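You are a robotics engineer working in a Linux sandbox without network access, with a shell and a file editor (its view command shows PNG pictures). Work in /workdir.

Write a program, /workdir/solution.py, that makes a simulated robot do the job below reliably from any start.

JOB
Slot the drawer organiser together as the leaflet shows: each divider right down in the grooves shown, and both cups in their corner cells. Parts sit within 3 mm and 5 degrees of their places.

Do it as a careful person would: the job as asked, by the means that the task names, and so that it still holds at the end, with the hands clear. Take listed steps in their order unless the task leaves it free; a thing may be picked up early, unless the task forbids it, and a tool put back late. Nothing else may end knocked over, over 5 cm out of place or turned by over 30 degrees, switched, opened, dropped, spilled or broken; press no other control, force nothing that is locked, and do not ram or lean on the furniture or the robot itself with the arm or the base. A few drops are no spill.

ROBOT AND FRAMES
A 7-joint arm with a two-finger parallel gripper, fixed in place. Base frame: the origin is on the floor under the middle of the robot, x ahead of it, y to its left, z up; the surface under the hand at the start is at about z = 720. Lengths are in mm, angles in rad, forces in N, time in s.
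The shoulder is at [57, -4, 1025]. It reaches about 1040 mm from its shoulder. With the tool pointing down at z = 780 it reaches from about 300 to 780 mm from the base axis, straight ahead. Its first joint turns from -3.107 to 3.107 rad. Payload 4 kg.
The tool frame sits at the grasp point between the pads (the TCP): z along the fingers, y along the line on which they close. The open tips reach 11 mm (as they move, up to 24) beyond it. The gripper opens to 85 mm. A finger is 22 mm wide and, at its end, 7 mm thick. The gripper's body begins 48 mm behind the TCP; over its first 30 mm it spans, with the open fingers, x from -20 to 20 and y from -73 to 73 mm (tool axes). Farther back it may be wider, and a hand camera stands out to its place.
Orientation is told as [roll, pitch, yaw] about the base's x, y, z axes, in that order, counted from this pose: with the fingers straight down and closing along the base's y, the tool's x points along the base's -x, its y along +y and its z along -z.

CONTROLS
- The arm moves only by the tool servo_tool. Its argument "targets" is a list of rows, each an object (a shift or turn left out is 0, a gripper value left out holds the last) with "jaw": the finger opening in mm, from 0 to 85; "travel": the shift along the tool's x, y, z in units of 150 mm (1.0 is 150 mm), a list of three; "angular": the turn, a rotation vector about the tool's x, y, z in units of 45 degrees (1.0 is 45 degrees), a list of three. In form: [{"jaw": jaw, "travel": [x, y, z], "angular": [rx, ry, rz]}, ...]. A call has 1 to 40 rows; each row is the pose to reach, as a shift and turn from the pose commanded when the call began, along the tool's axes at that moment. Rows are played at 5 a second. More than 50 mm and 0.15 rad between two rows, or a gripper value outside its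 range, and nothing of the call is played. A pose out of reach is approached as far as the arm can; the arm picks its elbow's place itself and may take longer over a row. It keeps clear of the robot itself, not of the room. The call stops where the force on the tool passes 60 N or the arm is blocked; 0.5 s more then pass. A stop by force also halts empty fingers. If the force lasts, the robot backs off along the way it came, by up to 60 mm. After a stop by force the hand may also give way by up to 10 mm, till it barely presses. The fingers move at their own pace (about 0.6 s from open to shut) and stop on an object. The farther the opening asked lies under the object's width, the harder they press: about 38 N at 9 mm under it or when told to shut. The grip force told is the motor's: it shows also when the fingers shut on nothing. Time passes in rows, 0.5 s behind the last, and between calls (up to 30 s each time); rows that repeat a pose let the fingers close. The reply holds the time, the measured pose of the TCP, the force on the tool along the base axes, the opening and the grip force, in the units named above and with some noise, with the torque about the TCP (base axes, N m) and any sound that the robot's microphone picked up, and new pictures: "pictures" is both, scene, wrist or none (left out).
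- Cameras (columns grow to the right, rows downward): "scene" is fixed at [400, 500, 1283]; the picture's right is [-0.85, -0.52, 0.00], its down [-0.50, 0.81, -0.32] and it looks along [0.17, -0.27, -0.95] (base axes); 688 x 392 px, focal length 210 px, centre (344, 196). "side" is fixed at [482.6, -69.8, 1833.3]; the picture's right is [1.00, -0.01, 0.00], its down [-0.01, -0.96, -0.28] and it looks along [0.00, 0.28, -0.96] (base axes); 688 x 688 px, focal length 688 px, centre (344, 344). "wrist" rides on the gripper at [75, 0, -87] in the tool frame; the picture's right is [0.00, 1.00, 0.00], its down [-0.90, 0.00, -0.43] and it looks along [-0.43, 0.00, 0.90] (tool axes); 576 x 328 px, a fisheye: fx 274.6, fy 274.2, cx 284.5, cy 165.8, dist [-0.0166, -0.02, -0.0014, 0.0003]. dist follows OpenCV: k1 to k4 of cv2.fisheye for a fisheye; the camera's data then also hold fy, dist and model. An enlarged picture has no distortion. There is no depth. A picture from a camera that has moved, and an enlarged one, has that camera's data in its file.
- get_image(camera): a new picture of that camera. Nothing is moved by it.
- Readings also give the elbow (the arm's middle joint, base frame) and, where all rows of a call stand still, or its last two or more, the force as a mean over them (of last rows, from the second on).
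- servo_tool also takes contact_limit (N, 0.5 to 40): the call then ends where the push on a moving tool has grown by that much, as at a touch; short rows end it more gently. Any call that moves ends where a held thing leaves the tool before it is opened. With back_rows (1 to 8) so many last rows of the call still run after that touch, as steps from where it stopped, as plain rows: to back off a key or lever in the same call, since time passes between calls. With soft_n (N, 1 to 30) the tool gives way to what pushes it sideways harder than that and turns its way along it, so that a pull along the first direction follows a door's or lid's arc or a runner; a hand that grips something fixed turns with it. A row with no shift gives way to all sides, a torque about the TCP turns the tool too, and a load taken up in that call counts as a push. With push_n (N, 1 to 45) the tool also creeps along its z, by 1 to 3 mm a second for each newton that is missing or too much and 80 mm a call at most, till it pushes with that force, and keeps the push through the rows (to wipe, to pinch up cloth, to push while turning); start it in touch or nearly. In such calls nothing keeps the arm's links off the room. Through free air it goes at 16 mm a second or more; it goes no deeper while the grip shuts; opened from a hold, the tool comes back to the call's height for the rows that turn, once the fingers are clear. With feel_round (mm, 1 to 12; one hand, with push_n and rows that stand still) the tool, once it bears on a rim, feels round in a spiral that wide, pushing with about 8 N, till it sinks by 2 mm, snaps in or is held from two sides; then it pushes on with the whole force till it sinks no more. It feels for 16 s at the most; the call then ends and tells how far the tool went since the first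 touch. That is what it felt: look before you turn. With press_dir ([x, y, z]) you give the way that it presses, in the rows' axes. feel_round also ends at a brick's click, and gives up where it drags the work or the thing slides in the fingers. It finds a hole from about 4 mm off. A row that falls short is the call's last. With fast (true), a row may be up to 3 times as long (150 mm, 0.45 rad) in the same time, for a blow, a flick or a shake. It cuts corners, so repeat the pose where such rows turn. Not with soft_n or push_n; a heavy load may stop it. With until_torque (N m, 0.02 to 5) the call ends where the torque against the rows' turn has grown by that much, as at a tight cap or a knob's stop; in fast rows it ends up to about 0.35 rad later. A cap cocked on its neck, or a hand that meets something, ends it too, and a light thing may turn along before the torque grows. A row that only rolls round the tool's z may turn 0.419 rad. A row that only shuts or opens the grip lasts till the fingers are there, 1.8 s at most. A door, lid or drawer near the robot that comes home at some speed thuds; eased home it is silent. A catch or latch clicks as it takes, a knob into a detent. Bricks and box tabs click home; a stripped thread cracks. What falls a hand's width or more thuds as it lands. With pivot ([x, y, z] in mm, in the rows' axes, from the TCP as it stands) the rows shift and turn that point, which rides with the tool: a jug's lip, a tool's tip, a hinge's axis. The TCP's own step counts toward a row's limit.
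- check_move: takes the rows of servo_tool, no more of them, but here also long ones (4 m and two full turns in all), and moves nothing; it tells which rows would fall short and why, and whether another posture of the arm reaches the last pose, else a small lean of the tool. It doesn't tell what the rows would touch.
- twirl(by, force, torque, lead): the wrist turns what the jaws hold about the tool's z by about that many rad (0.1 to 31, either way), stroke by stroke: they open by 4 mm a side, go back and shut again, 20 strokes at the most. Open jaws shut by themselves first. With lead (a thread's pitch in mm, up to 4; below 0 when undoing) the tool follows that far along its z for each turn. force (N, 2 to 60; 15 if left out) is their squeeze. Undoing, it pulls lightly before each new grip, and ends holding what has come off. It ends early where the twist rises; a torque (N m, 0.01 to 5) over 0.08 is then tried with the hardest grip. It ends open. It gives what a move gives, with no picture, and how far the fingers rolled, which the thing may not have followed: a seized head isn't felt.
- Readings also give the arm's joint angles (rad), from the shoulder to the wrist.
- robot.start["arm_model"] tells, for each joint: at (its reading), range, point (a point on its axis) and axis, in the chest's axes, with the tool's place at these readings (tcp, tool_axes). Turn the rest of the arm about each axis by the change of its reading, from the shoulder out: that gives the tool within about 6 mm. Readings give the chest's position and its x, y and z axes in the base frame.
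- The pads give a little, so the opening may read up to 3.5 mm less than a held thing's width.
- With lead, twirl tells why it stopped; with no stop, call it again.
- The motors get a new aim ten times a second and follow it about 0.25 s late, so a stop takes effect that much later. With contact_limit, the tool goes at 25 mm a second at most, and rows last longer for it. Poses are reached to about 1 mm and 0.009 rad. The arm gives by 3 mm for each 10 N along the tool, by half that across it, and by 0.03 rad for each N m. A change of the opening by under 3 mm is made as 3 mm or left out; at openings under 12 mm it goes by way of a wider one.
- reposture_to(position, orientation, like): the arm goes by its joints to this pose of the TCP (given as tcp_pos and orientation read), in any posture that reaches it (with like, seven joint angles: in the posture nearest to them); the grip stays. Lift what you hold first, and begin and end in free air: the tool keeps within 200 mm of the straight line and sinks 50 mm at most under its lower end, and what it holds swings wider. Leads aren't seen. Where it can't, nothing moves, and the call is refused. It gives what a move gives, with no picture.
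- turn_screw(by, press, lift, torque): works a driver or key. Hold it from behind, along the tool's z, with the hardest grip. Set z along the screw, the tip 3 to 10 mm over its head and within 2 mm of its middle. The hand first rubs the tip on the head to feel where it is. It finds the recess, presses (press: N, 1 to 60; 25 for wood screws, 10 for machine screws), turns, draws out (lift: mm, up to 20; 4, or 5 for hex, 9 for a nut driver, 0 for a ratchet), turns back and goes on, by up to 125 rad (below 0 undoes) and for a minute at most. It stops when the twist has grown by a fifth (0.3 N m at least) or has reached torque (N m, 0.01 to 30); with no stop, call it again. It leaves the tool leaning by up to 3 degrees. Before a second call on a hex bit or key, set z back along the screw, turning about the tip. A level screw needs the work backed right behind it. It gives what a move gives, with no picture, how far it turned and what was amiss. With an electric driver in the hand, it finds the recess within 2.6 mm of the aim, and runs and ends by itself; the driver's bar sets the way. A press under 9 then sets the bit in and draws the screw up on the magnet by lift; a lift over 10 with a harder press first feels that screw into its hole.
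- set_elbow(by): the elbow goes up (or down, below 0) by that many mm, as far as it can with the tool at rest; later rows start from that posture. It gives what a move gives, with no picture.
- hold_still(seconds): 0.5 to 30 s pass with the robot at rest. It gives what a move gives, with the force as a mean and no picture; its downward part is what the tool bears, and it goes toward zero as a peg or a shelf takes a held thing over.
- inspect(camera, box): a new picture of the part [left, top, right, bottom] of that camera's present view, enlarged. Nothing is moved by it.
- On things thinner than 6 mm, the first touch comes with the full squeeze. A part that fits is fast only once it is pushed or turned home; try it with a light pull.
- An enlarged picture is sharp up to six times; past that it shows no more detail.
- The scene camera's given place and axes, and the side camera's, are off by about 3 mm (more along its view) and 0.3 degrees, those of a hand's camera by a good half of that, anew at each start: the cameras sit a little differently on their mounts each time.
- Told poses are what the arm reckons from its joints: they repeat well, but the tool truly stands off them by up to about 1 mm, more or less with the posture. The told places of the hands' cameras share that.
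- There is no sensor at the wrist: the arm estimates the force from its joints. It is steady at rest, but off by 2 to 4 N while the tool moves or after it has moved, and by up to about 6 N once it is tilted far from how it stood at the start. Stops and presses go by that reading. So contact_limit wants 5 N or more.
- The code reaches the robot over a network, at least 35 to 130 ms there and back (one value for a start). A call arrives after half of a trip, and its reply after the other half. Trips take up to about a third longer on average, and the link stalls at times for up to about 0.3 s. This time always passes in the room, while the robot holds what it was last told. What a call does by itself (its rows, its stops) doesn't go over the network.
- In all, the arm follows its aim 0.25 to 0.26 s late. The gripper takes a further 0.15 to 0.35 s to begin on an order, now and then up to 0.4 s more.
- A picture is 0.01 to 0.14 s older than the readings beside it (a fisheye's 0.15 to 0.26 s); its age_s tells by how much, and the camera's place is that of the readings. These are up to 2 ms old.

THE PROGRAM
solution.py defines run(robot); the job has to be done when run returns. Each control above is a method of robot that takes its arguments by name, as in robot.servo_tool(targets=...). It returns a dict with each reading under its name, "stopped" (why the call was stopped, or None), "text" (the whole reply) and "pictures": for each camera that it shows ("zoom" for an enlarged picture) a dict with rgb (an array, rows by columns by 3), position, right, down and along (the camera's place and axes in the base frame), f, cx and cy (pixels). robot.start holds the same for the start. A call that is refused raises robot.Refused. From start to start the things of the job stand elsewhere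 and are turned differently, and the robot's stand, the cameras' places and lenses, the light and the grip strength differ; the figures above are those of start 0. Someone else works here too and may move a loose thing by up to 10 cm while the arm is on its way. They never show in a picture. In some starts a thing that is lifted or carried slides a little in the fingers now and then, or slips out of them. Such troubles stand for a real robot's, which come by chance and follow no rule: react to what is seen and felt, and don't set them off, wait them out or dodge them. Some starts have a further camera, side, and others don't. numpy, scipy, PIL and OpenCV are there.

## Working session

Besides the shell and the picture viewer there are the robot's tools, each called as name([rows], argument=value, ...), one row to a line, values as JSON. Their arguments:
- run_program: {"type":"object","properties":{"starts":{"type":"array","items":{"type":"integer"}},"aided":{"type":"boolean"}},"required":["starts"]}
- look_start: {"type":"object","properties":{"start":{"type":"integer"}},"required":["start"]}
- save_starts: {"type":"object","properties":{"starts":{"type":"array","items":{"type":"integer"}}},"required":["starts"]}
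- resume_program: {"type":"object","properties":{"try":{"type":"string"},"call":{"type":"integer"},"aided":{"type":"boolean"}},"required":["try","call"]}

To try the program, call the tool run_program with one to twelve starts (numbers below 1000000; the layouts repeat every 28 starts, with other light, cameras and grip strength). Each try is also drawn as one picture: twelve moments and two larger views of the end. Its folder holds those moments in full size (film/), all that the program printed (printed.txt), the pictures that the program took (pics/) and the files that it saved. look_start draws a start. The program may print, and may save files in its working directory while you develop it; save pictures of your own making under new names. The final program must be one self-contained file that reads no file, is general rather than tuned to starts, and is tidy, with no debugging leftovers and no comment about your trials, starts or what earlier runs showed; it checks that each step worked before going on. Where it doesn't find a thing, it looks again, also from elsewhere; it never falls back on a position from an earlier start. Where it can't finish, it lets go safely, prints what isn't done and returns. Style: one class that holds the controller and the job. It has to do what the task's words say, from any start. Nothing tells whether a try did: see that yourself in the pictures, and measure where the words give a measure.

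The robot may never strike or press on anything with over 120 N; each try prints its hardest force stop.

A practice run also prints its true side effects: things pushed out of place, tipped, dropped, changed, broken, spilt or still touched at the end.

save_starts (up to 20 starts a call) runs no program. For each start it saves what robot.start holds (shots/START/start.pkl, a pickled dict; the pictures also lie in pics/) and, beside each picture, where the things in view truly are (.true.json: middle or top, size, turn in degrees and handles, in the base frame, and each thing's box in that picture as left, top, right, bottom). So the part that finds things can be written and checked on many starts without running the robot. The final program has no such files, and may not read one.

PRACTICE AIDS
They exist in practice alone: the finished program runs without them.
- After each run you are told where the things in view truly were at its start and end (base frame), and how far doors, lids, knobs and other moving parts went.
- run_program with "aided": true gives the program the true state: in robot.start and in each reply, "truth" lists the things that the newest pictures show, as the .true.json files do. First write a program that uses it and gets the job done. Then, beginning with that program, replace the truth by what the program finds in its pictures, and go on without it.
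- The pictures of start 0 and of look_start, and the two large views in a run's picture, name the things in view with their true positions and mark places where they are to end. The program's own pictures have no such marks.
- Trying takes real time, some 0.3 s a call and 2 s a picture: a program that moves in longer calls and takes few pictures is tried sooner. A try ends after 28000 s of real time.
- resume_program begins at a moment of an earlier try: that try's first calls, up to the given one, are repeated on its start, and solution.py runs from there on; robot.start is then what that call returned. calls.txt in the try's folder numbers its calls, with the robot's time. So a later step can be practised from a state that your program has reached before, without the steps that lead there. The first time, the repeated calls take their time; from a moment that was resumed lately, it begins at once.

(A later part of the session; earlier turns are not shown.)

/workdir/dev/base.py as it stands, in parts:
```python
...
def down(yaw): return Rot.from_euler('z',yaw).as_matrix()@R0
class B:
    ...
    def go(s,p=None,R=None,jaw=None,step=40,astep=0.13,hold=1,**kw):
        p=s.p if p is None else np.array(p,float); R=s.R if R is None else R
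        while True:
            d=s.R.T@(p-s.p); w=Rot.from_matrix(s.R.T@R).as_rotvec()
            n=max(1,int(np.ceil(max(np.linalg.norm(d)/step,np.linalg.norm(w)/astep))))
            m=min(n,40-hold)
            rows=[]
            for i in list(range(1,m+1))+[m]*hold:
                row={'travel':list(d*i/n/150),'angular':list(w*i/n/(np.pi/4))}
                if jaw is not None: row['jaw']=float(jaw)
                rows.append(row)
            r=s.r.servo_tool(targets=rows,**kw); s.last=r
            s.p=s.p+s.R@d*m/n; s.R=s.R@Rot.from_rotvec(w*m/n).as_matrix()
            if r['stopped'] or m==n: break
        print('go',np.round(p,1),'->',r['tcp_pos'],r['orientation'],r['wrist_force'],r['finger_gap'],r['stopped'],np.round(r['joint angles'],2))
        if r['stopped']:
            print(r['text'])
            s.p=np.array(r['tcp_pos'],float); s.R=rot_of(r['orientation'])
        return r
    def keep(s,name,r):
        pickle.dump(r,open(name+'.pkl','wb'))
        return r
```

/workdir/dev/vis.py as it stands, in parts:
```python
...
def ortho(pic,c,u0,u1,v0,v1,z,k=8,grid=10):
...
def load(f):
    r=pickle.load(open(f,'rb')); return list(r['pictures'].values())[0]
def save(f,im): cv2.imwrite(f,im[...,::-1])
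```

run_program(starts=[6])

```text
start 6: the program ran to its end; ended at 33 s after 42 calls; force stops 0; side effects: none; picture: runs/005_start6/film.png
truly, at the start (base frame, mm): long divider middle [474.0, 135.0, 752.0], turned -45.0 degrees; cross divider middle [408.0, 391.0, 752.0], turned -45.0 degrees; square cup middle [355.0, 554.0, 759.0], turned 26.0 degrees; long divider middle [664.0, 324.0, 752.0], turned -45.0 degrees; cross divider middle [730.0, 68.0, 752.0], turned -45.0 degrees; square cup middle [933.0, -4.0, 752.0], turned 126.0 degrees; short divider middle [414.0, 470.0, 752.0], turned -45.0 degrees; short divider middle [332.0, 389.0, 752.0], turned -45.0 degrees; short divider middle [810.0, 74.0, 752.0], turned -45.0 degrees; short divider middle [728.0, -7.0, 752.0], turned -45.0 degrees; short divider middle [767.0, -46.0, 752.0], turned -45.0 degrees
truly, at the end (base frame, mm): long divider middle [474.0, 135.0, 752.0], turned -45.0 degrees; cross divider middle [408.0, 391.0, 752.0], turned -45.0 degrees; square cup middle [355.0, 554.0, 759.0], turned 26.0 degrees; long divider middle [664.0, 324.0, 752.0], turned -45.0 degrees; cross divider middle [730.0, 68.0, 752.0], turned -45.0 degrees; square cup middle [933.0, -4.0, 752.0], turned 126.0 degrees; short divider middle [414.0, 470.0, 752.0], turned -45.0 degrees; short divider middle [332.0, 389.0, 752.0], turned -45.0 degrees; short divider middle [810.0, 74.0, 752.0], turned -45.0 degrees; short divider middle [728.0, -7.0, 752.0], turned -45.0 degrees; short divider middle [767.0, -46.0, 752.0], turned -45.0 degrees; vice handle middle [215.0, 837.0, 777.0], turned to 0.0 degrees (shut 0.0, open 4900.0); bamboo drawer tray middle [569.0, 230.0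, 754.0], turned -45.0 degrees; organiser kit board middle [569.0, 230.0, 732.0], turned -45.0 degrees; organiser leaflet middle [764.0, 474.0, 853.0], turned -36.0 degrees; vice jaw middle [300.0, 922.0, 813.0], slid to -2.0 (shut -2.0, open 55.0)
truly, parts that move: vice handle turns from 0 (shut) to 4900 (open) degrees: 0 at the start, 0 to 0 on the way, 0 at the end; vice jaw slides from -2 (shut) to 55 (open) mm: -2 at the start, -2 to -2 on the way, -2 at the end
go [498.5 300.5 950. ] -> [499.1, 300.3, 950.7] [-0.002, 0.0, -0.787] [0.0, -0.2, -1.1] 85.2 None [ 0.73  0.6   0.22  1.34 -0.14  1.22  1.86]
go [480.8 318.2 813. ] -> [480.4, 318.7, 812.5] [-0.002, 0.002, -0.785] [-0.4, 0.0, 0.3] 85.2 None [ 0.76  0.77  0.2   1.53 -0.18  0.87  1.85]
go [417.2 381.8 813. ] -> [417.1, 382.3, 813.0] [-0.002, 0.0, -0.785] [-0.1, 1.2, 0.4] 85.2 None [ 0.95  0.76  0.22  1.55 -0.2   0.86  1.7 ]
go [597.5 342.9 813. ] -> [597.0, 343.3, 813.1] [-0.002, 0.002, -0.787] [0.1, -0.3, 0.7] 85.2 None [ 0.65  1.    0.2   1.02 -0.18  1.15  1.89]
go [678.8 261.6 813. ] -> [678.8, 261.7, 813.4] [0.0, 0.002, -0.787] [-0.4, 0.1, -0.5] 85.2 None [ 0.46  1.09  0.18  0.8  -0.17  1.26  2.03]
go [763.7 176.8 813. ] -> [763.2, 177.2, 812.9] [0.0, 0.002, -0.787] [-0.9, -0.5, 0.1] 85.2 None [ 0.26  1.36  0.17  0.18 -0.17  1.61  2.13]
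go [728.3  70.7 813. ] -> [727.7, 70.6, 812.9] [0.0, 0.002, -0.787] [0.3, 0.4, -0.6] 85.2 None [ 0.17  1.09  0.19  0.8  -0.18  1.26  2.33]
go [615.2  28.3 813. ] -> [614.6, 28.4, 813.0] [0.0, 0.0, -0.786] [0.5, 0.9, -1.2] 85.2 None [ 0.15  0.82  0.19  1.42 -0.17  0.93  2.44]
go [452.5 190.9 813. ] -> [452.1, 191.3, 813.3] [0.0, 0.0, -0.786] [0.3, 0.1, 0.1] 85.2 None [ 0.58  0.61  0.19  1.87 -0.17  0.68  2.06]
go [392.4 180.3 813. ] -> [392.8, 180.2, 813.8] [0.0, 0.0, -2.354] [0.2, 0.2, -0.5] 85.2 None [ 0.94  0.58  0.62  2.07 -0.56  0.66  0.85]
go [519.7  53.  813. ] -> [519.6, 53.0, 812.6] [0.0, 0.0, -2.353] [-1.2, 0.2, -0.4] 85.2 None [ 0.51  0.72  0.62  1.79 -0.55  0.82  1.16]
go [410.1 353.6 813. ] -> [409.5, 353.6, 812.9] [0.0, -0.002, -2.353] [-0.9, 0.4, -0.5] 85.2 None [ 1.18  0.78  0.65  1.66 -0.57  0.9   0.48]
go [693.   70.7 813. ] -> [692.8, 70.9, 812.9] [-0.002, 0.0, -2.353] [-0.1, 0.9, -2.4] 85.2 None [ 0.35  1.04  0.59  1.03 -0.54  1.21  0.97]
go [569.2 229.8 950. ] -> [568.8, 230.2, 950.6] [0.0, 0.0, -2.353] [-0.2, -0.2, -1.0] 85.2 None [ 0.77  0.72  0.68  1.24 -0.44  1.33  0.68]
go [357.1 512.7 850. ] -> [356.7, 513.0, 850.1] [0.0, -0.002, -2.353] [-1.0, 1.2, -0.9] 85.2 None [ 1.35  0.9   0.65  1.23 -0.54  1.18  0.1 ]
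```

```bash
cd /workdir; cat > dev/o1.py <<'E'
import sys; sys.path.insert(0,'dev')
from vis import *
c=(569.22,229.81); D='runs/005_start6/'
a=ortho(load(D+'t1_z.pkl'),c,-235,-155,-60,60,777,8)
b=ortho(load(D+'t3_z.pkl'),c,-190,-90,40,160,777,8)
save('v/a.png',np.hstack([a,b]))
E
python3 dev/o1.py
```

```text
(no output)
```

View /workdir/v/a.png

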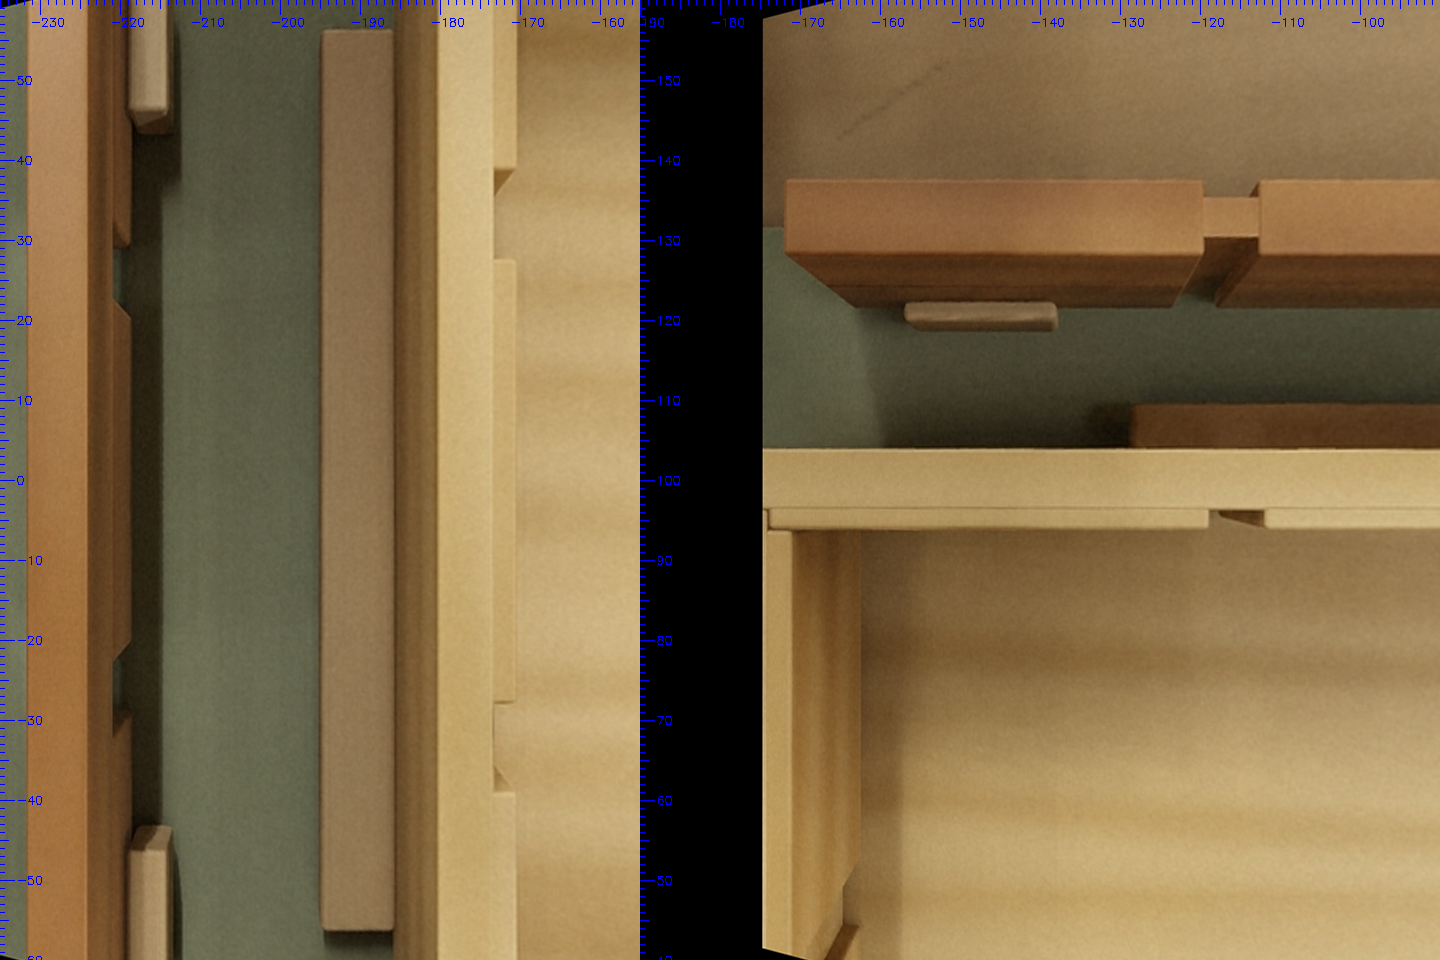

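```bash
cd /workdir; cat > dev/o1.py <<'E'
import sys; sys.path.insert(0,'dev')
from vis import *
c=(569.22,229.81); D='runs/005_start6/'
a=ortho(load(D+'t4_z.pkl'),c,-65,35,85,150,777,8)
b=ortho(load(D+'t5_z.pkl'),c,50,150,85,150,777,8)
e=ortho(load(D+'t2_z.pkl'),c,-315,-215,-20,60,772,8)
f=ortho(load(D+'s1_z.pkl'),c,-145,-45,-150,-70,777,8)
save('v/a.png',np.vstack([np.hstack([a,b]),np.hstack([e,f])]))
E
python3 dev/o1.py;  python3 -c "
import sys; sys.path.insert(0,'dev')
from vis import *
D='runs/005_start6/'
a=load(D+'cup1_z.pkl')['rgb']; b=load(D+'cup1.pkl')['rgb']; c=load(D+'o1.pkl')['rgb']
save('v/b.png',np.hstack([np.vstack([a,np.zeros((80,576,3),np.uint8)]),np.vstack([b,c])]))"
```

```text
(no output)
```

View /workdir/v/a.png

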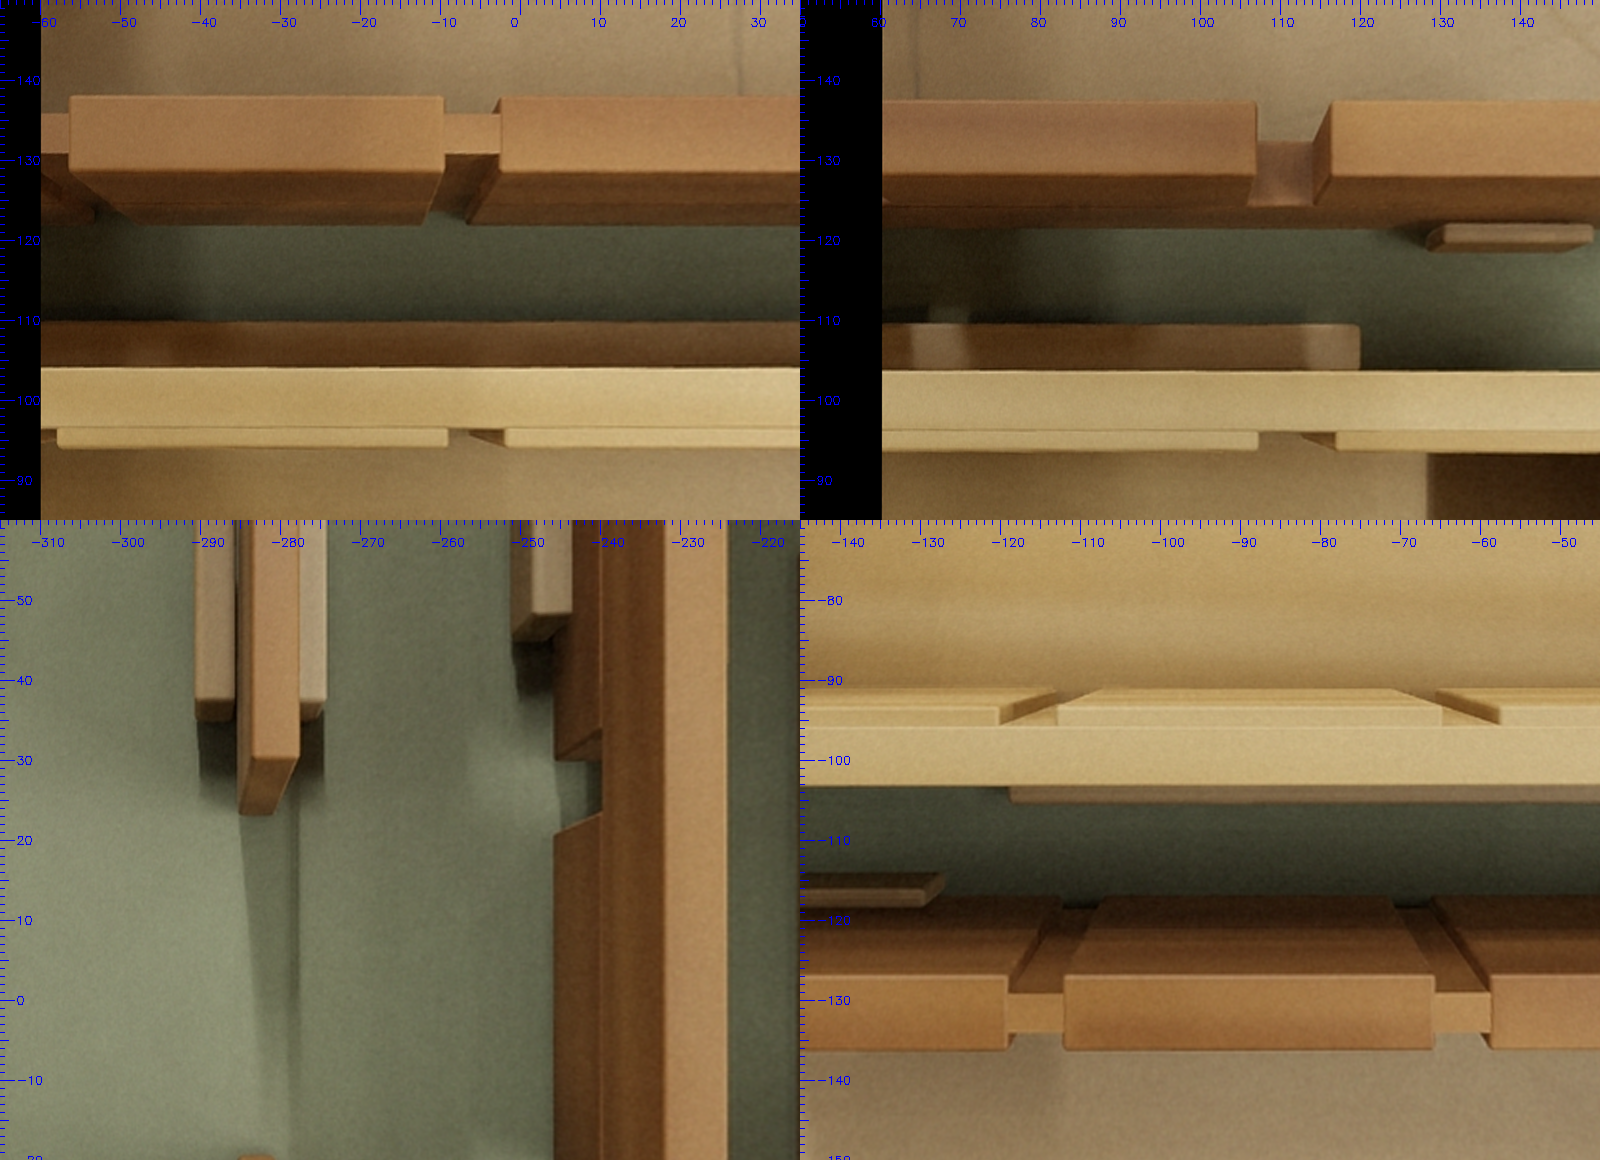

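View /workdir/v/b.png

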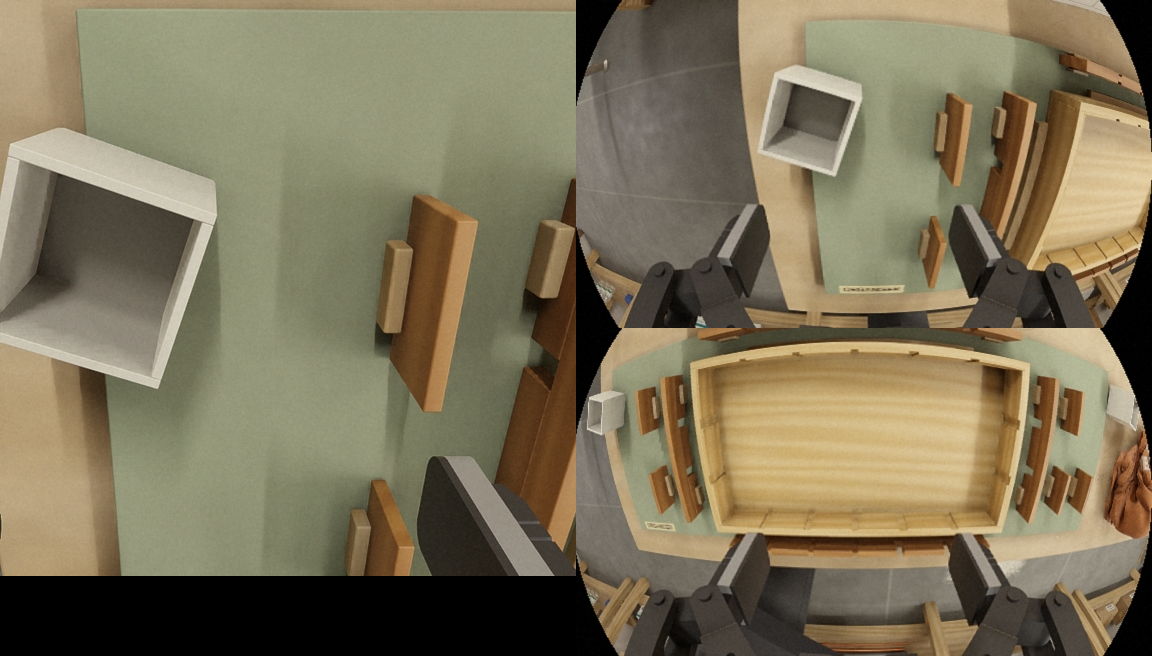

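```bash
cd /workdir; cat > dev/ex3.py <<'E'
def run(robot):
    b=B(robot)
    c=np.array([569.22,229.81,0]); a=-np.pi/4
    U=np.array([np.cos(a),np.sin(a),0]); V=np.array([-np.sin(a),np.cos(a),0]); Z=np.array([0,0,1.])
    P=lambda u,v,z:c+u*U+v*V+z*Z
    yu=-np.pi/4; yv=-3*np.pi/4
    N=dict(pictures='none')
    b.go(P(0,-134,900),down(yu),**N)
    for j in (85,60,40,24,14,0):
        b.go(jaw=j,hold=3,**N); b.keep('jaw%d'%j,robot.get_image(camera='wrist'))
    b.go(jaw=26,hold=3,**N)
    print('--- small steps')
    for k in range(3): b.go(**N)
    for k in range(5): b.go(b.p+[0.2,0,0],**N)
    for k in range(5): b.go(b.p+[-0.2,0,0],**N)
    for k in range(4): b.go(b.p+[0,0.3,0],**N)
    for k in range(4): b.go(b.p+[0,-0.3,0],**N)
    for k in range(4): b.go(b.p+[0,0,-2],**N)
    for k in (1,2,3,4,3,2,1,0):
        b.go(R=down(yu+0.001*k),**N); p=robot.get_image(camera='wrist')['pictures']['wrist']; print(k,p['position'],p['right'],np.arctan2(p['right'][1],p['right'][0]))
    print('--- grasp')
    b.go(P(0,-134,820),down(yu),**N)
    b.keep('pre',robot.get_image(camera='wrist'))
    b.go(P(0,-134,776),step=10,**N)
    b.keep('pre2',robot.get_image(camera='wrist'))
    r=b.go(jaw=0,hold=4,**N); print(r['text'])
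    b.keep('grip',robot.get_image(camera='wrist'))
    b.go(P(0,-134,830),step=10,**N)
    b.keep('lift',robot.get_image(camera='wrist'))
    r=b.go(P(0,-33.3,825),step=20,**N); print(r['truth'][0])
    b.keep('hover',robot.get_image(camera='wrist'))
    b.keep('hover_z',robot.inspect(camera='wrist',box=[184,0,384,200]))
    b.keep('hover_s',robot.inspect(camera='side',box=[220,200,480,420]))
    for z in (822,820,818,816,814,812,808):
        r=b.go(P(0,-33.3,z),**N); print(r['moment'])
    r=b.go(P(0,-33.3,779),step=4,contact_limit=10,**N); print(r['text'])
    r=b.keep('end',robot.get_image(camera='wrist')); print([t for t in r['truth'] if 'long' in t['name']])
    b.keep('end_s',robot.inspect(camera='side',box=[220,200,480,420]))
E
cat dev/base.py dev/ex3.py > solution.py; sed -i "s/r=b.go(P(0,-33.3,825),step=20,\*\*N); print(r\['truth'\]\[0\])/r=b.go(P(0,-33.3,825),step=20,**N)/" solution.py
```

```text
(no output)
```

run_program(starts=[6], aided=true)

```text
start 6: the program ran to its end; ended at 66 s after 77 calls; force stops 0; side effects: organiser rail1 is still touched; picture: runs/006_start6/film.png
truly, at the start (base frame, mm): long divider middle [474.0, 135.0, 752.0], turned -45.0 degrees; cross divider middle [408.0, 391.0, 752.0], turned -45.0 degrees; square cup middle [355.0, 554.0, 759.0], turned 26.0 degrees; long divider middle [664.0, 324.0, 752.0], turned -45.0 degrees; cross divider middle [730.0, 68.0, 752.0], turned -45.0 degrees; square cup middle [933.0, -4.0, 752.0], turned 126.0 degrees; short divider middle [414.0, 470.0, 752.0], turned -45.0 degrees; short divider middle [332.0, 389.0, 752.0], turned -45.0 degrees; short divider middle [810.0, 74.0, 752.0], turned -45.0 degrees; short divider middle [728.0, -7.0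, 752.0], turned -45.0 degrees; short divider middle [767.0, -46.0, 752.0], turned -45.0 degrees
truly, at the end (base frame, mm): long divider middle [546.0, 206.0, 757.0], turned -45.0 degrees; cross divider middle [408.0, 391.0, 752.0], turned -45.0 degrees; square cup middle [355.0, 554.0, 759.0], turned 26.0 degrees; long divider middle [664.0, 324.0, 752.0], turned -45.0 degrees; cross divider middle [730.0, 68.0, 752.0], turned -45.0 degrees; square cup middle [933.0, -4.0, 752.0], turned 126.0 degrees; short divider middle [414.0, 470.0, 752.0], turned -45.0 degrees; short divider middle [332.0, 389.0, 752.0], turned -45.0 degrees; short divider middle [810.0, 74.0, 752.0], turned -45.0 degrees; short divider middle [728.0, -7.0, 752.0], turned -45.0 degrees; short divider middle [767.0, -46.0, 752.0], turned -45.0 degrees; bamboo drawer tray middle [569.0, 230.0, 754.0], turned -45.0 degrees; organiser kit board middle [569.0, 230.0, 732.0], turned -45.0 degrees; organiser leaflet middle [764.0, 474.0, 853.0], turned -36.0 degrees
 [0.457, 0.689, 0.211, 1.894, -0.248, 0.585, 2.272]
elbow: [303.1, 113.1, 1348.9]
joints allow a turn about the tool's z of: [6.109, -2.094]
chest position: [0.1, -0.0, 1024.8]
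chest axes: [[1.0, 0.0, 0.0], [0.0, 1.0, 0.0], [0.0, 0.0, 1.0]]
go [474.5 135.1 830. ] -> [474.7, 135.8, 830.2] [0.0, 0.002, -0.784] [-0.7, 0.4, -1.1] 10.0 None [ 0.49  0.58  0.26  1.86 -0.22  0.73  2.25]
go [545.7 206.3 825. ] -> [545.6, 206.7, 824.8] [0.0, 0.002, -0.784] [0.8, 0.6, -0.7] 10.0 None [ 0.55  0.75  0.24  1.52 -0.22  0.9   2.13]
go [545.7 206.3 822. ] -> [545.6, 206.6, 821.8] [0.0, 0.002, -0.784] [0.4, 0.4, -0.6] 10.0 None [ 0.54  0.75  0.24  1.52 -0.22  0.89  2.13]
[-0.22, 0.01, -0.05]
go [545.7 206.3 820. ] -> [545.5, 206.6, 820.0] [0.0, 0.002, -0.784] [0.2, 0.6, -0.2] 10.0 None [ 0.54  0.76  0.24  1.52 -0.22  0.89  2.13]
[-0.27, 0.01, -0.06]
go [545.7 206.3 818. ] -> [546.0, 206.9, 818.3] [0.0, 0.002, -0.784] [0.4, 0.0, 0.1] 10.0 None [ 0.54  0.76  0.24  1.52 -0.22  0.88  2.13]
[-0.17, 0.05, 0.03]
go [545.7 206.3 816. ] -> [545.8, 206.8, 816.2] [0.0, 0.002, -0.784] [0.2, 0.7, -0.6] 10.0 None [ 0.56  0.76  0.26  1.53 -0.24  0.88  2.15]
[-0.17, 0.01, -0.03]
go [545.7 206.3 814. ] -> [546.0, 206.9, 814.3] [0.0, 0.002, -0.784] [0.3, 1.4, -0.9] 10.0 None [ 0.55  0.77  0.26  1.53 -0.24  0.88  2.15]
[-0.3, 0.0, -0.04]
go [545.7 206.3 812. ] -> [545.8, 206.7, 811.6] [0.0, 0.002, -0.784] [1.3, 0.6, -1.1] 10.0 None [ 0.55  0.77  0.26  1.53 -0.24  0.87  2.15]
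[-0.21, 0.16, -0.06]
go [545.7 206.3 808. ] -> [545.8, 206.9, 807.9] [0.0, 0.002, -0.784] [1.8, 0.0, -1.6] 10.0 None [ 0.55  0.78  0.26  1.53 -0.24  0.86  2.15]
[-0.2, 0.2, -0.02]
go [545.7 206.3 779. ] -> [545.6, 206.9, 781.2] [0.0, 0.002, -0.784] [0.2, -0.4, 3.6] 10.0 None [ 0.54  0.82  0.24  1.55 -0.25  0.8   2.15]
clock: 65.8
tcp_pos: [545.6, 206.9, 781.2]
orientation: [0.0, 0.002, -0.784]
wrist_force: [0.2, -0.4, 3.6]
moment: [-0.09, 0.12, -0.07]
finger_gap: 10.0
grip_force: 30.8
joint angles: [0.541, 0.82, 0.239, 1.548, -0.246, 0.803, 2.154]
elbow: [328.1, 154.1, 1310.0]
joints allow a turn about the tool's z of: [5.934, -1.92]
chest position: [-0.0, -0.0, 1024.8]
chest axes: [[1.0, 0.0, 0.0001], [0.0, 1.0, 0.0], [-0.0001, 0.0, 1.0]]
[{'name': 'long divider', 'centre': [546.0, 206.0, 757.0], 'size': [345.0, 10.0, 40.0], 'yaw': -45.0, 'tilt': 0, 'foot_top_z': [737.0, 777.0]}, {'name': 'long divider', 'centre': [664.0, 324.0, 752.0], 'size': [345.0, 10.0, 40.0], 'yaw': -45.0, 'tilt': 0, 'foot_top_z': [732.0, 772.0]}]
```

```bash
cd /workdir; head -62 runs/006_start6/printed.txt | cut -c1-130; python3 -c "
import sys; sys.path.insert(0,'dev')
from vis import *
D='runs/006_start6/'
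L=lambda n: load(D+n+'.pkl')['rgb']
save('v/a.png',np.vstack([np.hstack([L('jaw60'),L('jaw24'),L('jaw0')]),np.hstack([L('pre'),L('grip'),L('lift')]),np.hstack([np.vstack([L('hover'),L('end')]),np.vstack([L('hover_z'),np.zeros((80,576,3),np.uint8)]),cv2.resize(L('hover_s'),(576,656))])]))"
```

```text
go [474.5 135.1 900. ] -> [475.1, 134.7, 899.8] [-0.002, 0.005, -0.784] [-1.7, 0.8, 1.0] 85.2 None [ 0.51  0.47  0.28  1.77 -0.16 
go [474.5 135.1 900. ] -> [474.9, 135.1, 900.1] [0.0, 0.003, -0.784] [-1.7, 0.8, 0.9] 85.2 None [ 0.51  0.47  0.28  1.77 -0.16  0.
go [474.5 135.1 900. ] -> [474.8, 135.2, 900.1] [0.0, 0.003, -0.784] [-1.7, 0.7, 0.9] 60.4 None [ 0.51  0.47  0.28  1.77 -0.16  0.
go [474.5 135.1 900. ] -> [474.8, 135.1, 900.1] [0.0, 0.003, -0.784] [-1.7, 0.8, 0.9] 40.4 None [ 0.51  0.47  0.28  1.77 -0.16  0.
go [474.5 135.1 900. ] -> [474.8, 135.1, 900.1] [0.0, 0.003, -0.784] [-1.7, 0.8, 1.0] 24.4 None [ 0.51  0.47  0.28  1.77 -0.16  0.
go [474.5 135.1 900. ] -> [474.8, 135.1, 900.1] [0.0, 0.003, -0.784] [-1.7, 0.8, 1.0] 14.4 None [ 0.51  0.47  0.28  1.77 -0.16  0.
go [474.5 135.1 900. ] -> [474.8, 135.1, 900.1] [0.0, 0.003, -0.784] [-1.7, 0.8, 0.9] 0.0 None [ 0.51  0.47  0.28  1.77 -0.16  0.9
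go [474.5 135.1 900. ] -> [474.8, 135.2, 900.1] [0.0, 0.003, -0.784] [-1.7, 0.8, 0.9] 25.9 None [ 0.51  0.47  0.28  1.77 -0.16  0.
--- small steps
go [474.5 135.1 900. ] -> [474.8, 135.1, 900.1] [0.0, 0.003, -0.784] [-1.7, 0.9, 0.9] 25.9 None [ 0.51  0.47  0.28  1.77 -0.16  0.
go [474.5 135.1 900. ] -> [474.8, 135.1, 900.1] [0.0, 0.003, -0.784] [-1.7, 0.9, 0.9] 25.9 None [ 0.51  0.47  0.28  1.77 -0.16  0.
go [474.5 135.1 900. ] -> [474.8, 135.1, 900.1] [0.0, 0.003, -0.784] [-1.7, 0.8, 0.8] 25.9 None [ 0.51  0.47  0.28  1.77 -0.16  0.
go [474.7 135.1 900. ] -> [474.8, 135.1, 900.1] [0.0, 0.003, -0.784] [-1.8, 0.8, 0.9] 25.9 None [ 0.51  0.47  0.28  1.77 -0.16  0.
go [474.9 135.1 900. ] -> [474.8, 135.2, 900.1] [0.0, 0.003, -0.784] [-1.8, 0.9, 1.0] 25.9 None [ 0.51  0.47  0.28  1.77 -0.16  0.
go [475.1 135.1 900. ] -> [474.8, 135.1, 900.1] [0.0, 0.003, -0.784] [-1.7, 1.0, 0.9] 25.9 None [ 0.51  0.47  0.28  1.77 -0.16  0.
go [475.3 135.1 900. ] -> [474.8, 135.1, 900.1] [0.0, 0.003, -0.784] [-1.7, 0.9, 1.0] 25.9 None [ 0.51  0.47  0.28  1.77 -0.16  0.
go [475.5 135.1 900. ] -> [474.8, 135.2, 900.1] [0.0, 0.003, -0.784] [-1.7, 0.9, 0.9] 25.9 None [ 0.51  0.47  0.28  1.77 -0.16  0.
go [475.3 135.1 900. ] -> [474.8, 135.1, 900.1] [0.0, 0.003, -0.784] [-1.8, 0.9, 1.0] 25.9 None [ 0.51  0.47  0.28  1.77 -0.16  0.
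go [475.1 135.1 900. ] -> [474.8, 135.1, 900.1] [0.0, 0.003, -0.784] [-1.8, 0.9, 0.9] 25.9 None [ 0.51  0.47  0.28  1.77 -0.16  0.
go [474.9 135.1 900. ] -> [474.8, 135.1, 900.1] [0.0, 0.003, -0.784] [-1.8, 0.9, 0.9] 25.9 None [ 0.51  0.47  0.28  1.77 -0.16  0.
go [474.7 135.1 900. ] -> [474.8, 135.1, 900.1] [0.0, 0.003, -0.784] [-1.8, 1.0, 1.0] 25.9 None [ 0.51  0.47  0.28  1.77 -0.16  0.
go [474.5 135.1 900. ] -> [474.8, 135.2, 900.1] [0.0, 0.003, -0.784] [-1.8, 1.0, 0.9] 25.9 None [ 0.51  0.47  0.28  1.77 -0.16  0.
go [474.5 135.4 900. ] -> [474.8, 135.1, 900.1] [0.0, 0.003, -0.784] [-1.8, 0.9, 0.9] 25.9 None [ 0.51  0.47  0.28  1.77 -0.16  0.
go [474.5 135.7 900. ] -> [474.4, 136.1, 899.9] [-0.002, 0.003, -0.784] [-1.4, 0.1, 0.9] 25.9 None [ 0.51  0.47  0.28  1.77 -0.16 
go [474.5 136.  900. ] -> [474.4, 136.0, 899.9] [-0.002, 0.003, -0.784] [-1.3, 0.2, 0.9] 25.9 None [ 0.51  0.47  0.28  1.77 -0.16 
go [474.5 136.3 900. ] -> [474.4, 136.0, 899.9] [-0.002, 0.003, -0.784] [-1.3, 0.2, 0.9] 25.9 None [ 0.51  0.47  0.28  1.77 -0.16 
go [474.5 136.  900. ] -> [474.4, 136.0, 899.9] [0.0, 0.003, -0.784] [-1.4, 0.1, 0.9] 25.9 None [ 0.51  0.47  0.28  1.77 -0.16  0.
go [474.5 135.7 900. ] -> [474.4, 136.0, 899.9] [-0.002, 0.003, -0.784] [-1.4, 0.2, 0.9] 25.9 None [ 0.51  0.47  0.28  1.77 -0.16 
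go [474.5 135.4 900. ] -> [474.4, 136.0, 899.9] [-0.002, 0.003, -0.784] [-1.4, 0.2, 1.0] 25.9 None [ 0.51  0.47  0.28  1.77 -0.16 
go [474.5 135.1 900. ] -> [474.5, 135.0, 899.9] [0.0, 0.003, -0.784] [-1.2, 0.3, 0.9] 25.9 None [ 0.51  0.47  0.28  1.77 -0.16  0.
go [474.5 135.1 898. ] -> [474.5, 135.2, 897.8] [-0.002, 0.005, -0.784] [-0.2, 0.0, 0.3] 25.9 None [ 0.51  0.47  0.28  1.78 -0.16 
go [474.5 135.1 896. ] -> [474.6, 135.2, 895.9] [-0.002, 0.003, -0.784] [-0.1, -0.6, 0.4] 25.9 None [ 0.51  0.47  0.28  1.78 -0.16
go [474.5 135.1 894. ] -> [474.7, 135.2, 894.1] [-0.002, 0.003, -0.784] [0.5, -0.2, -0.1] 25.9 None [ 0.51  0.48  0.28  1.78 -0.17
go [474.5 135.1 892. ] -> [474.5, 135.1, 891.8] [-0.002, 0.003, -0.784] [-0.4, 0.1, 0.0] 25.9 None [ 0.5   0.48  0.28  1.78 -0.17 
go [474.5 135.1 892. ] -> [474.5, 135.2, 892.0] [0.0, 0.003, -0.784] [-0.5, 0.0, -0.1] 25.9 None [ 0.5   0.48  0.28  1.78 -0.17  0
1 [422.  188.2 980.2] [ 0.7049  0.7093 -0.0016] 0.788509453032915
go [474.5 135.1 892. ] -> [474.5, 135.1, 891.9] [0.0, 0.003, -0.784] [-0.4, 0.0, 0.0] 25.9 None [ 0.5   0.48  0.28  1.78 -0.17  0.
2 [422.  188.2 980.1] [ 0.7049  0.7093 -0.0016] 0.788509453032915
go [474.5 135.1 892. ] -> [474.5, 135.2, 891.9] [0.0, 0.003, -0.784] [-0.4, 0.0, 0.0] 25.9 None [ 0.5   0.48  0.28  1.78 -0.17  0.
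3 [422.  188.2 980.1] [ 0.7049  0.7093 -0.0016] 0.788509453032915
go [474.5 135.1 892. ] -> [474.5, 135.2, 891.9] [0.0, 0.003, -0.784] [-0.5, 0.1, 0.0] 25.9 None [ 0.5   0.48  0.28  1.78 -0.17  0.
4 [422.  188.2 980.1] [ 0.7049  0.7093 -0.0016] 0.788509453032915
go [474.5 135.1 892. ] -> [474.5, 135.1, 891.9] [0.0, 0.003, -0.784] [-0.5, 0.1, 0.0] 25.9 None [ 0.5   0.48  0.28  1.78 -0.17  0.
3 [422.  188.2 980.2] [ 0.7049  0.7093 -0.0017] 0.788509453032915
go [474.5 135.1 892. ] -> [474.5, 135.2, 891.9] [0.0, 0.003, -0.784] [-0.4, 0.1, 0.0] 25.9 None [ 0.5   0.48  0.28  1.78 -0.17  0.
2 [422.  188.2 980.2] [ 0.7049  0.7093 -0.0016] 0.788509453032915
go [474.5 135.1 892. ] -> [474.5, 135.1, 891.9] [0.0, 0.003, -0.784] [-0.4, 0.0, 0.0] 25.9 None [ 0.5   0.48  0.28  1.78 -0.17  0.
1 [422.  188.2 980.2] [ 0.7049  0.7093 -0.0016] 0.788509453032915
go [474.5 135.1 892. ] -> [474.5, 135.2, 891.9] [0.0, 0.003, -0.784] [-0.4, 0.1, 0.0] 25.9 None [ 0.5   0.48  0.28  1.78 -0.17  0.
0 [422.  188.2 980.2] [ 0.7049  0.7093 -0.0016] 0.788509453032915
--- grasp
go [474.5 135.1 820. ] -> [474.6, 135.1, 819.8] [0.0, 0.002, -0.784] [-0.1, 0.1, -0.2] 25.9 None [ 0.49  0.6   0.26  1.86 -0.23  0
go [474.5 135.1 776. ] -> [474.0, 135.5, 776.0] [0.0, 0.002, -0.784] [-0.2, -0.2, 0.4] 25.9 None [ 0.46  0.69  0.21  1.89 -0.25  0
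go [474.5 135.1 776. ] -> [474.0, 135.5, 776.2] [0.0, 0.002, -0.784] [-0.1, 0.0, 1.5] 10.0 None [ 0.46  0.69  0.21  1.89 -0.25  0.
clock: 52.5
tcp_pos: [474.0, 135.5, 776.2]
orientation: [0.0, 0.002, -0.784]
wrist_force: [-0.1, 0.0, 1.5]
mean force: [0.0, 0.03, 0.84]
moment: [-0.03, 0.15, 0.17]
finger_gap: 10.0
grip_force: 31.1
```

View /workdir/v/a.png

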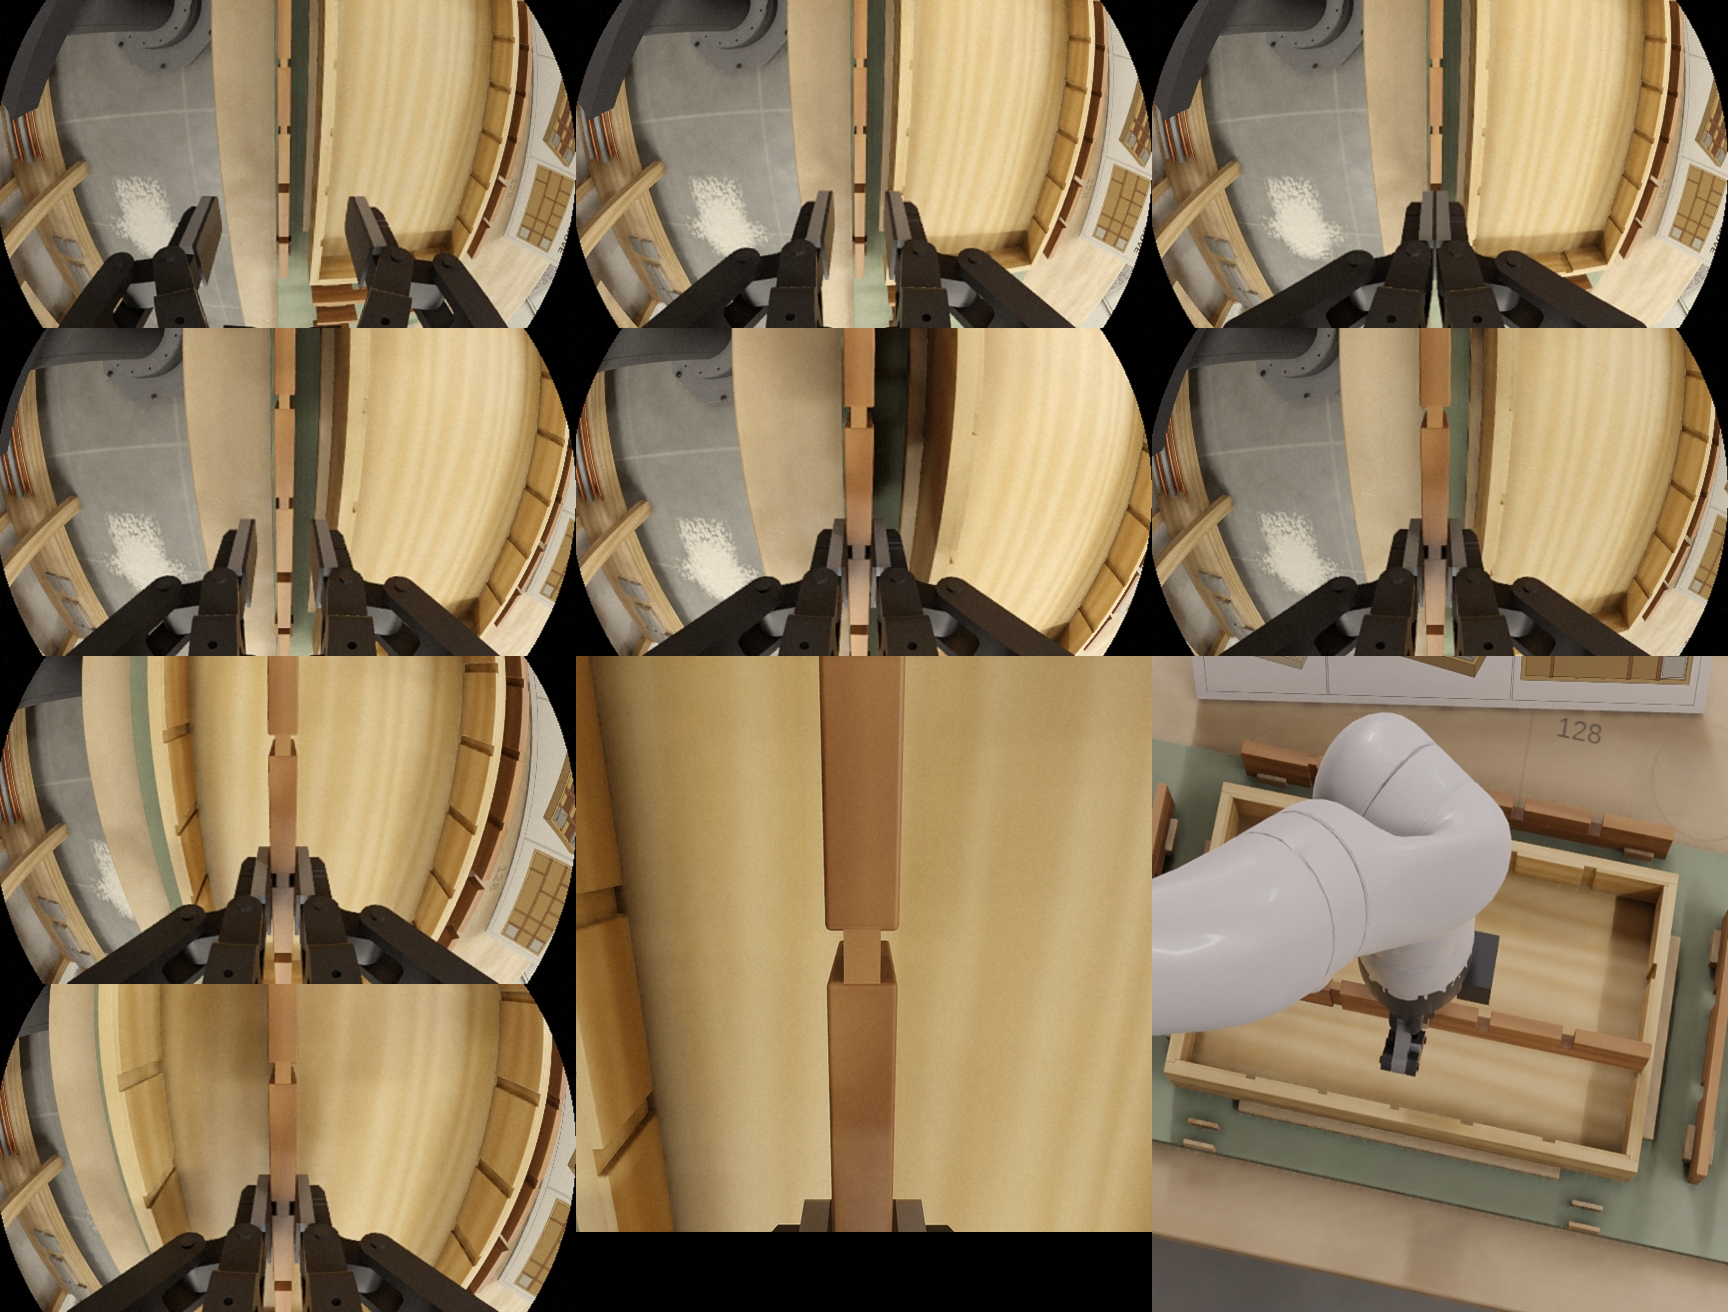

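```bash
cd /workdir; cat > dev/ex4.py <<'E'
def run(robot):
    b=B(robot)
    c=np.array([569.22,229.81,0]); a=-np.pi/4
    U=np.array([np.cos(a),np.sin(a),0]); V=np.array([-np.sin(a),np.cos(a),0]); Z=np.array([0,0,1.])
    P=lambda u,v,z:c+u*U+v*V+z*Z
    yu=-np.pi/4; yv=-3*np.pi/4
    N=dict(pictures='none')
    def uv(r): 
        d=np.array(r['tcp_pos'])-c; return np.round([d@U,d@V,d[2]],2)
    b.go(P(0,-134,820),down(yu),jaw=26,**N)
    b.go(P(0,-134,776),step=10,**N)
    b.go(jaw=0,hold=4,**N)
    b.go(P(0,-134,830),step=10,**N)
    b.go(P(0,-33.3,830),step=20,**N)
    for k in (1,2,3,4,3,2,1,0):
        b.go(P(0,-33.3,830),down(yu+0.001*k),hold=0,**N)
        r=b.go(P(0,-33.3,824),**N); p=robot.get_image(camera='wrist')['pictures']['wrist']; print('#',k,uv(r),p['right'],np.arctan2(p['right'][1],p['right'][0]))
    for du,dv,dy in [(0,0,0),(0,.5,0),(0,1,0),(0,1.5,0),(0,2,0),(0,-.5,0),(0,-1,0),(0,-1.5,0),(0,-2,0),(.5,0,0),(1,0,0),(1.5,0,0),(-.5,0,0),(-1,0,0),(-1.5,0,0),(0,0,.004),(0,0,.008),(0,0,-.004),(0,0,-.008),(0,0,0)]:
        b.go(P(du,-33.3+dv,830),down(yu+dy),hold=0,**N)
        r0=b.go(P(du,-33.3+dv,824),**N)
        r=b.go(P(du,-33.3+dv,812),step=3,contact_limit=8,**N)
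        print('#',du,dv,dy,uv(r0),uv(r),r['orientation'],r['wrist_force'],r['moment'],r['stopped'])
        b.go(P(du,-33.3+dv,826),**N)
    r=b.keep('end',robot.get_image(camera='wrist')); print([t for t in r['truth'] if 'long' in t['name'] or 'tray' in t['name']])
E
cat dev/base.py dev/ex4.py > solution.py; sed -i "s/^        print('go'/        0 and print('go'/; s/^            print(r\['text'\])/            pass/" solution.py
```

```text
(no output)
```

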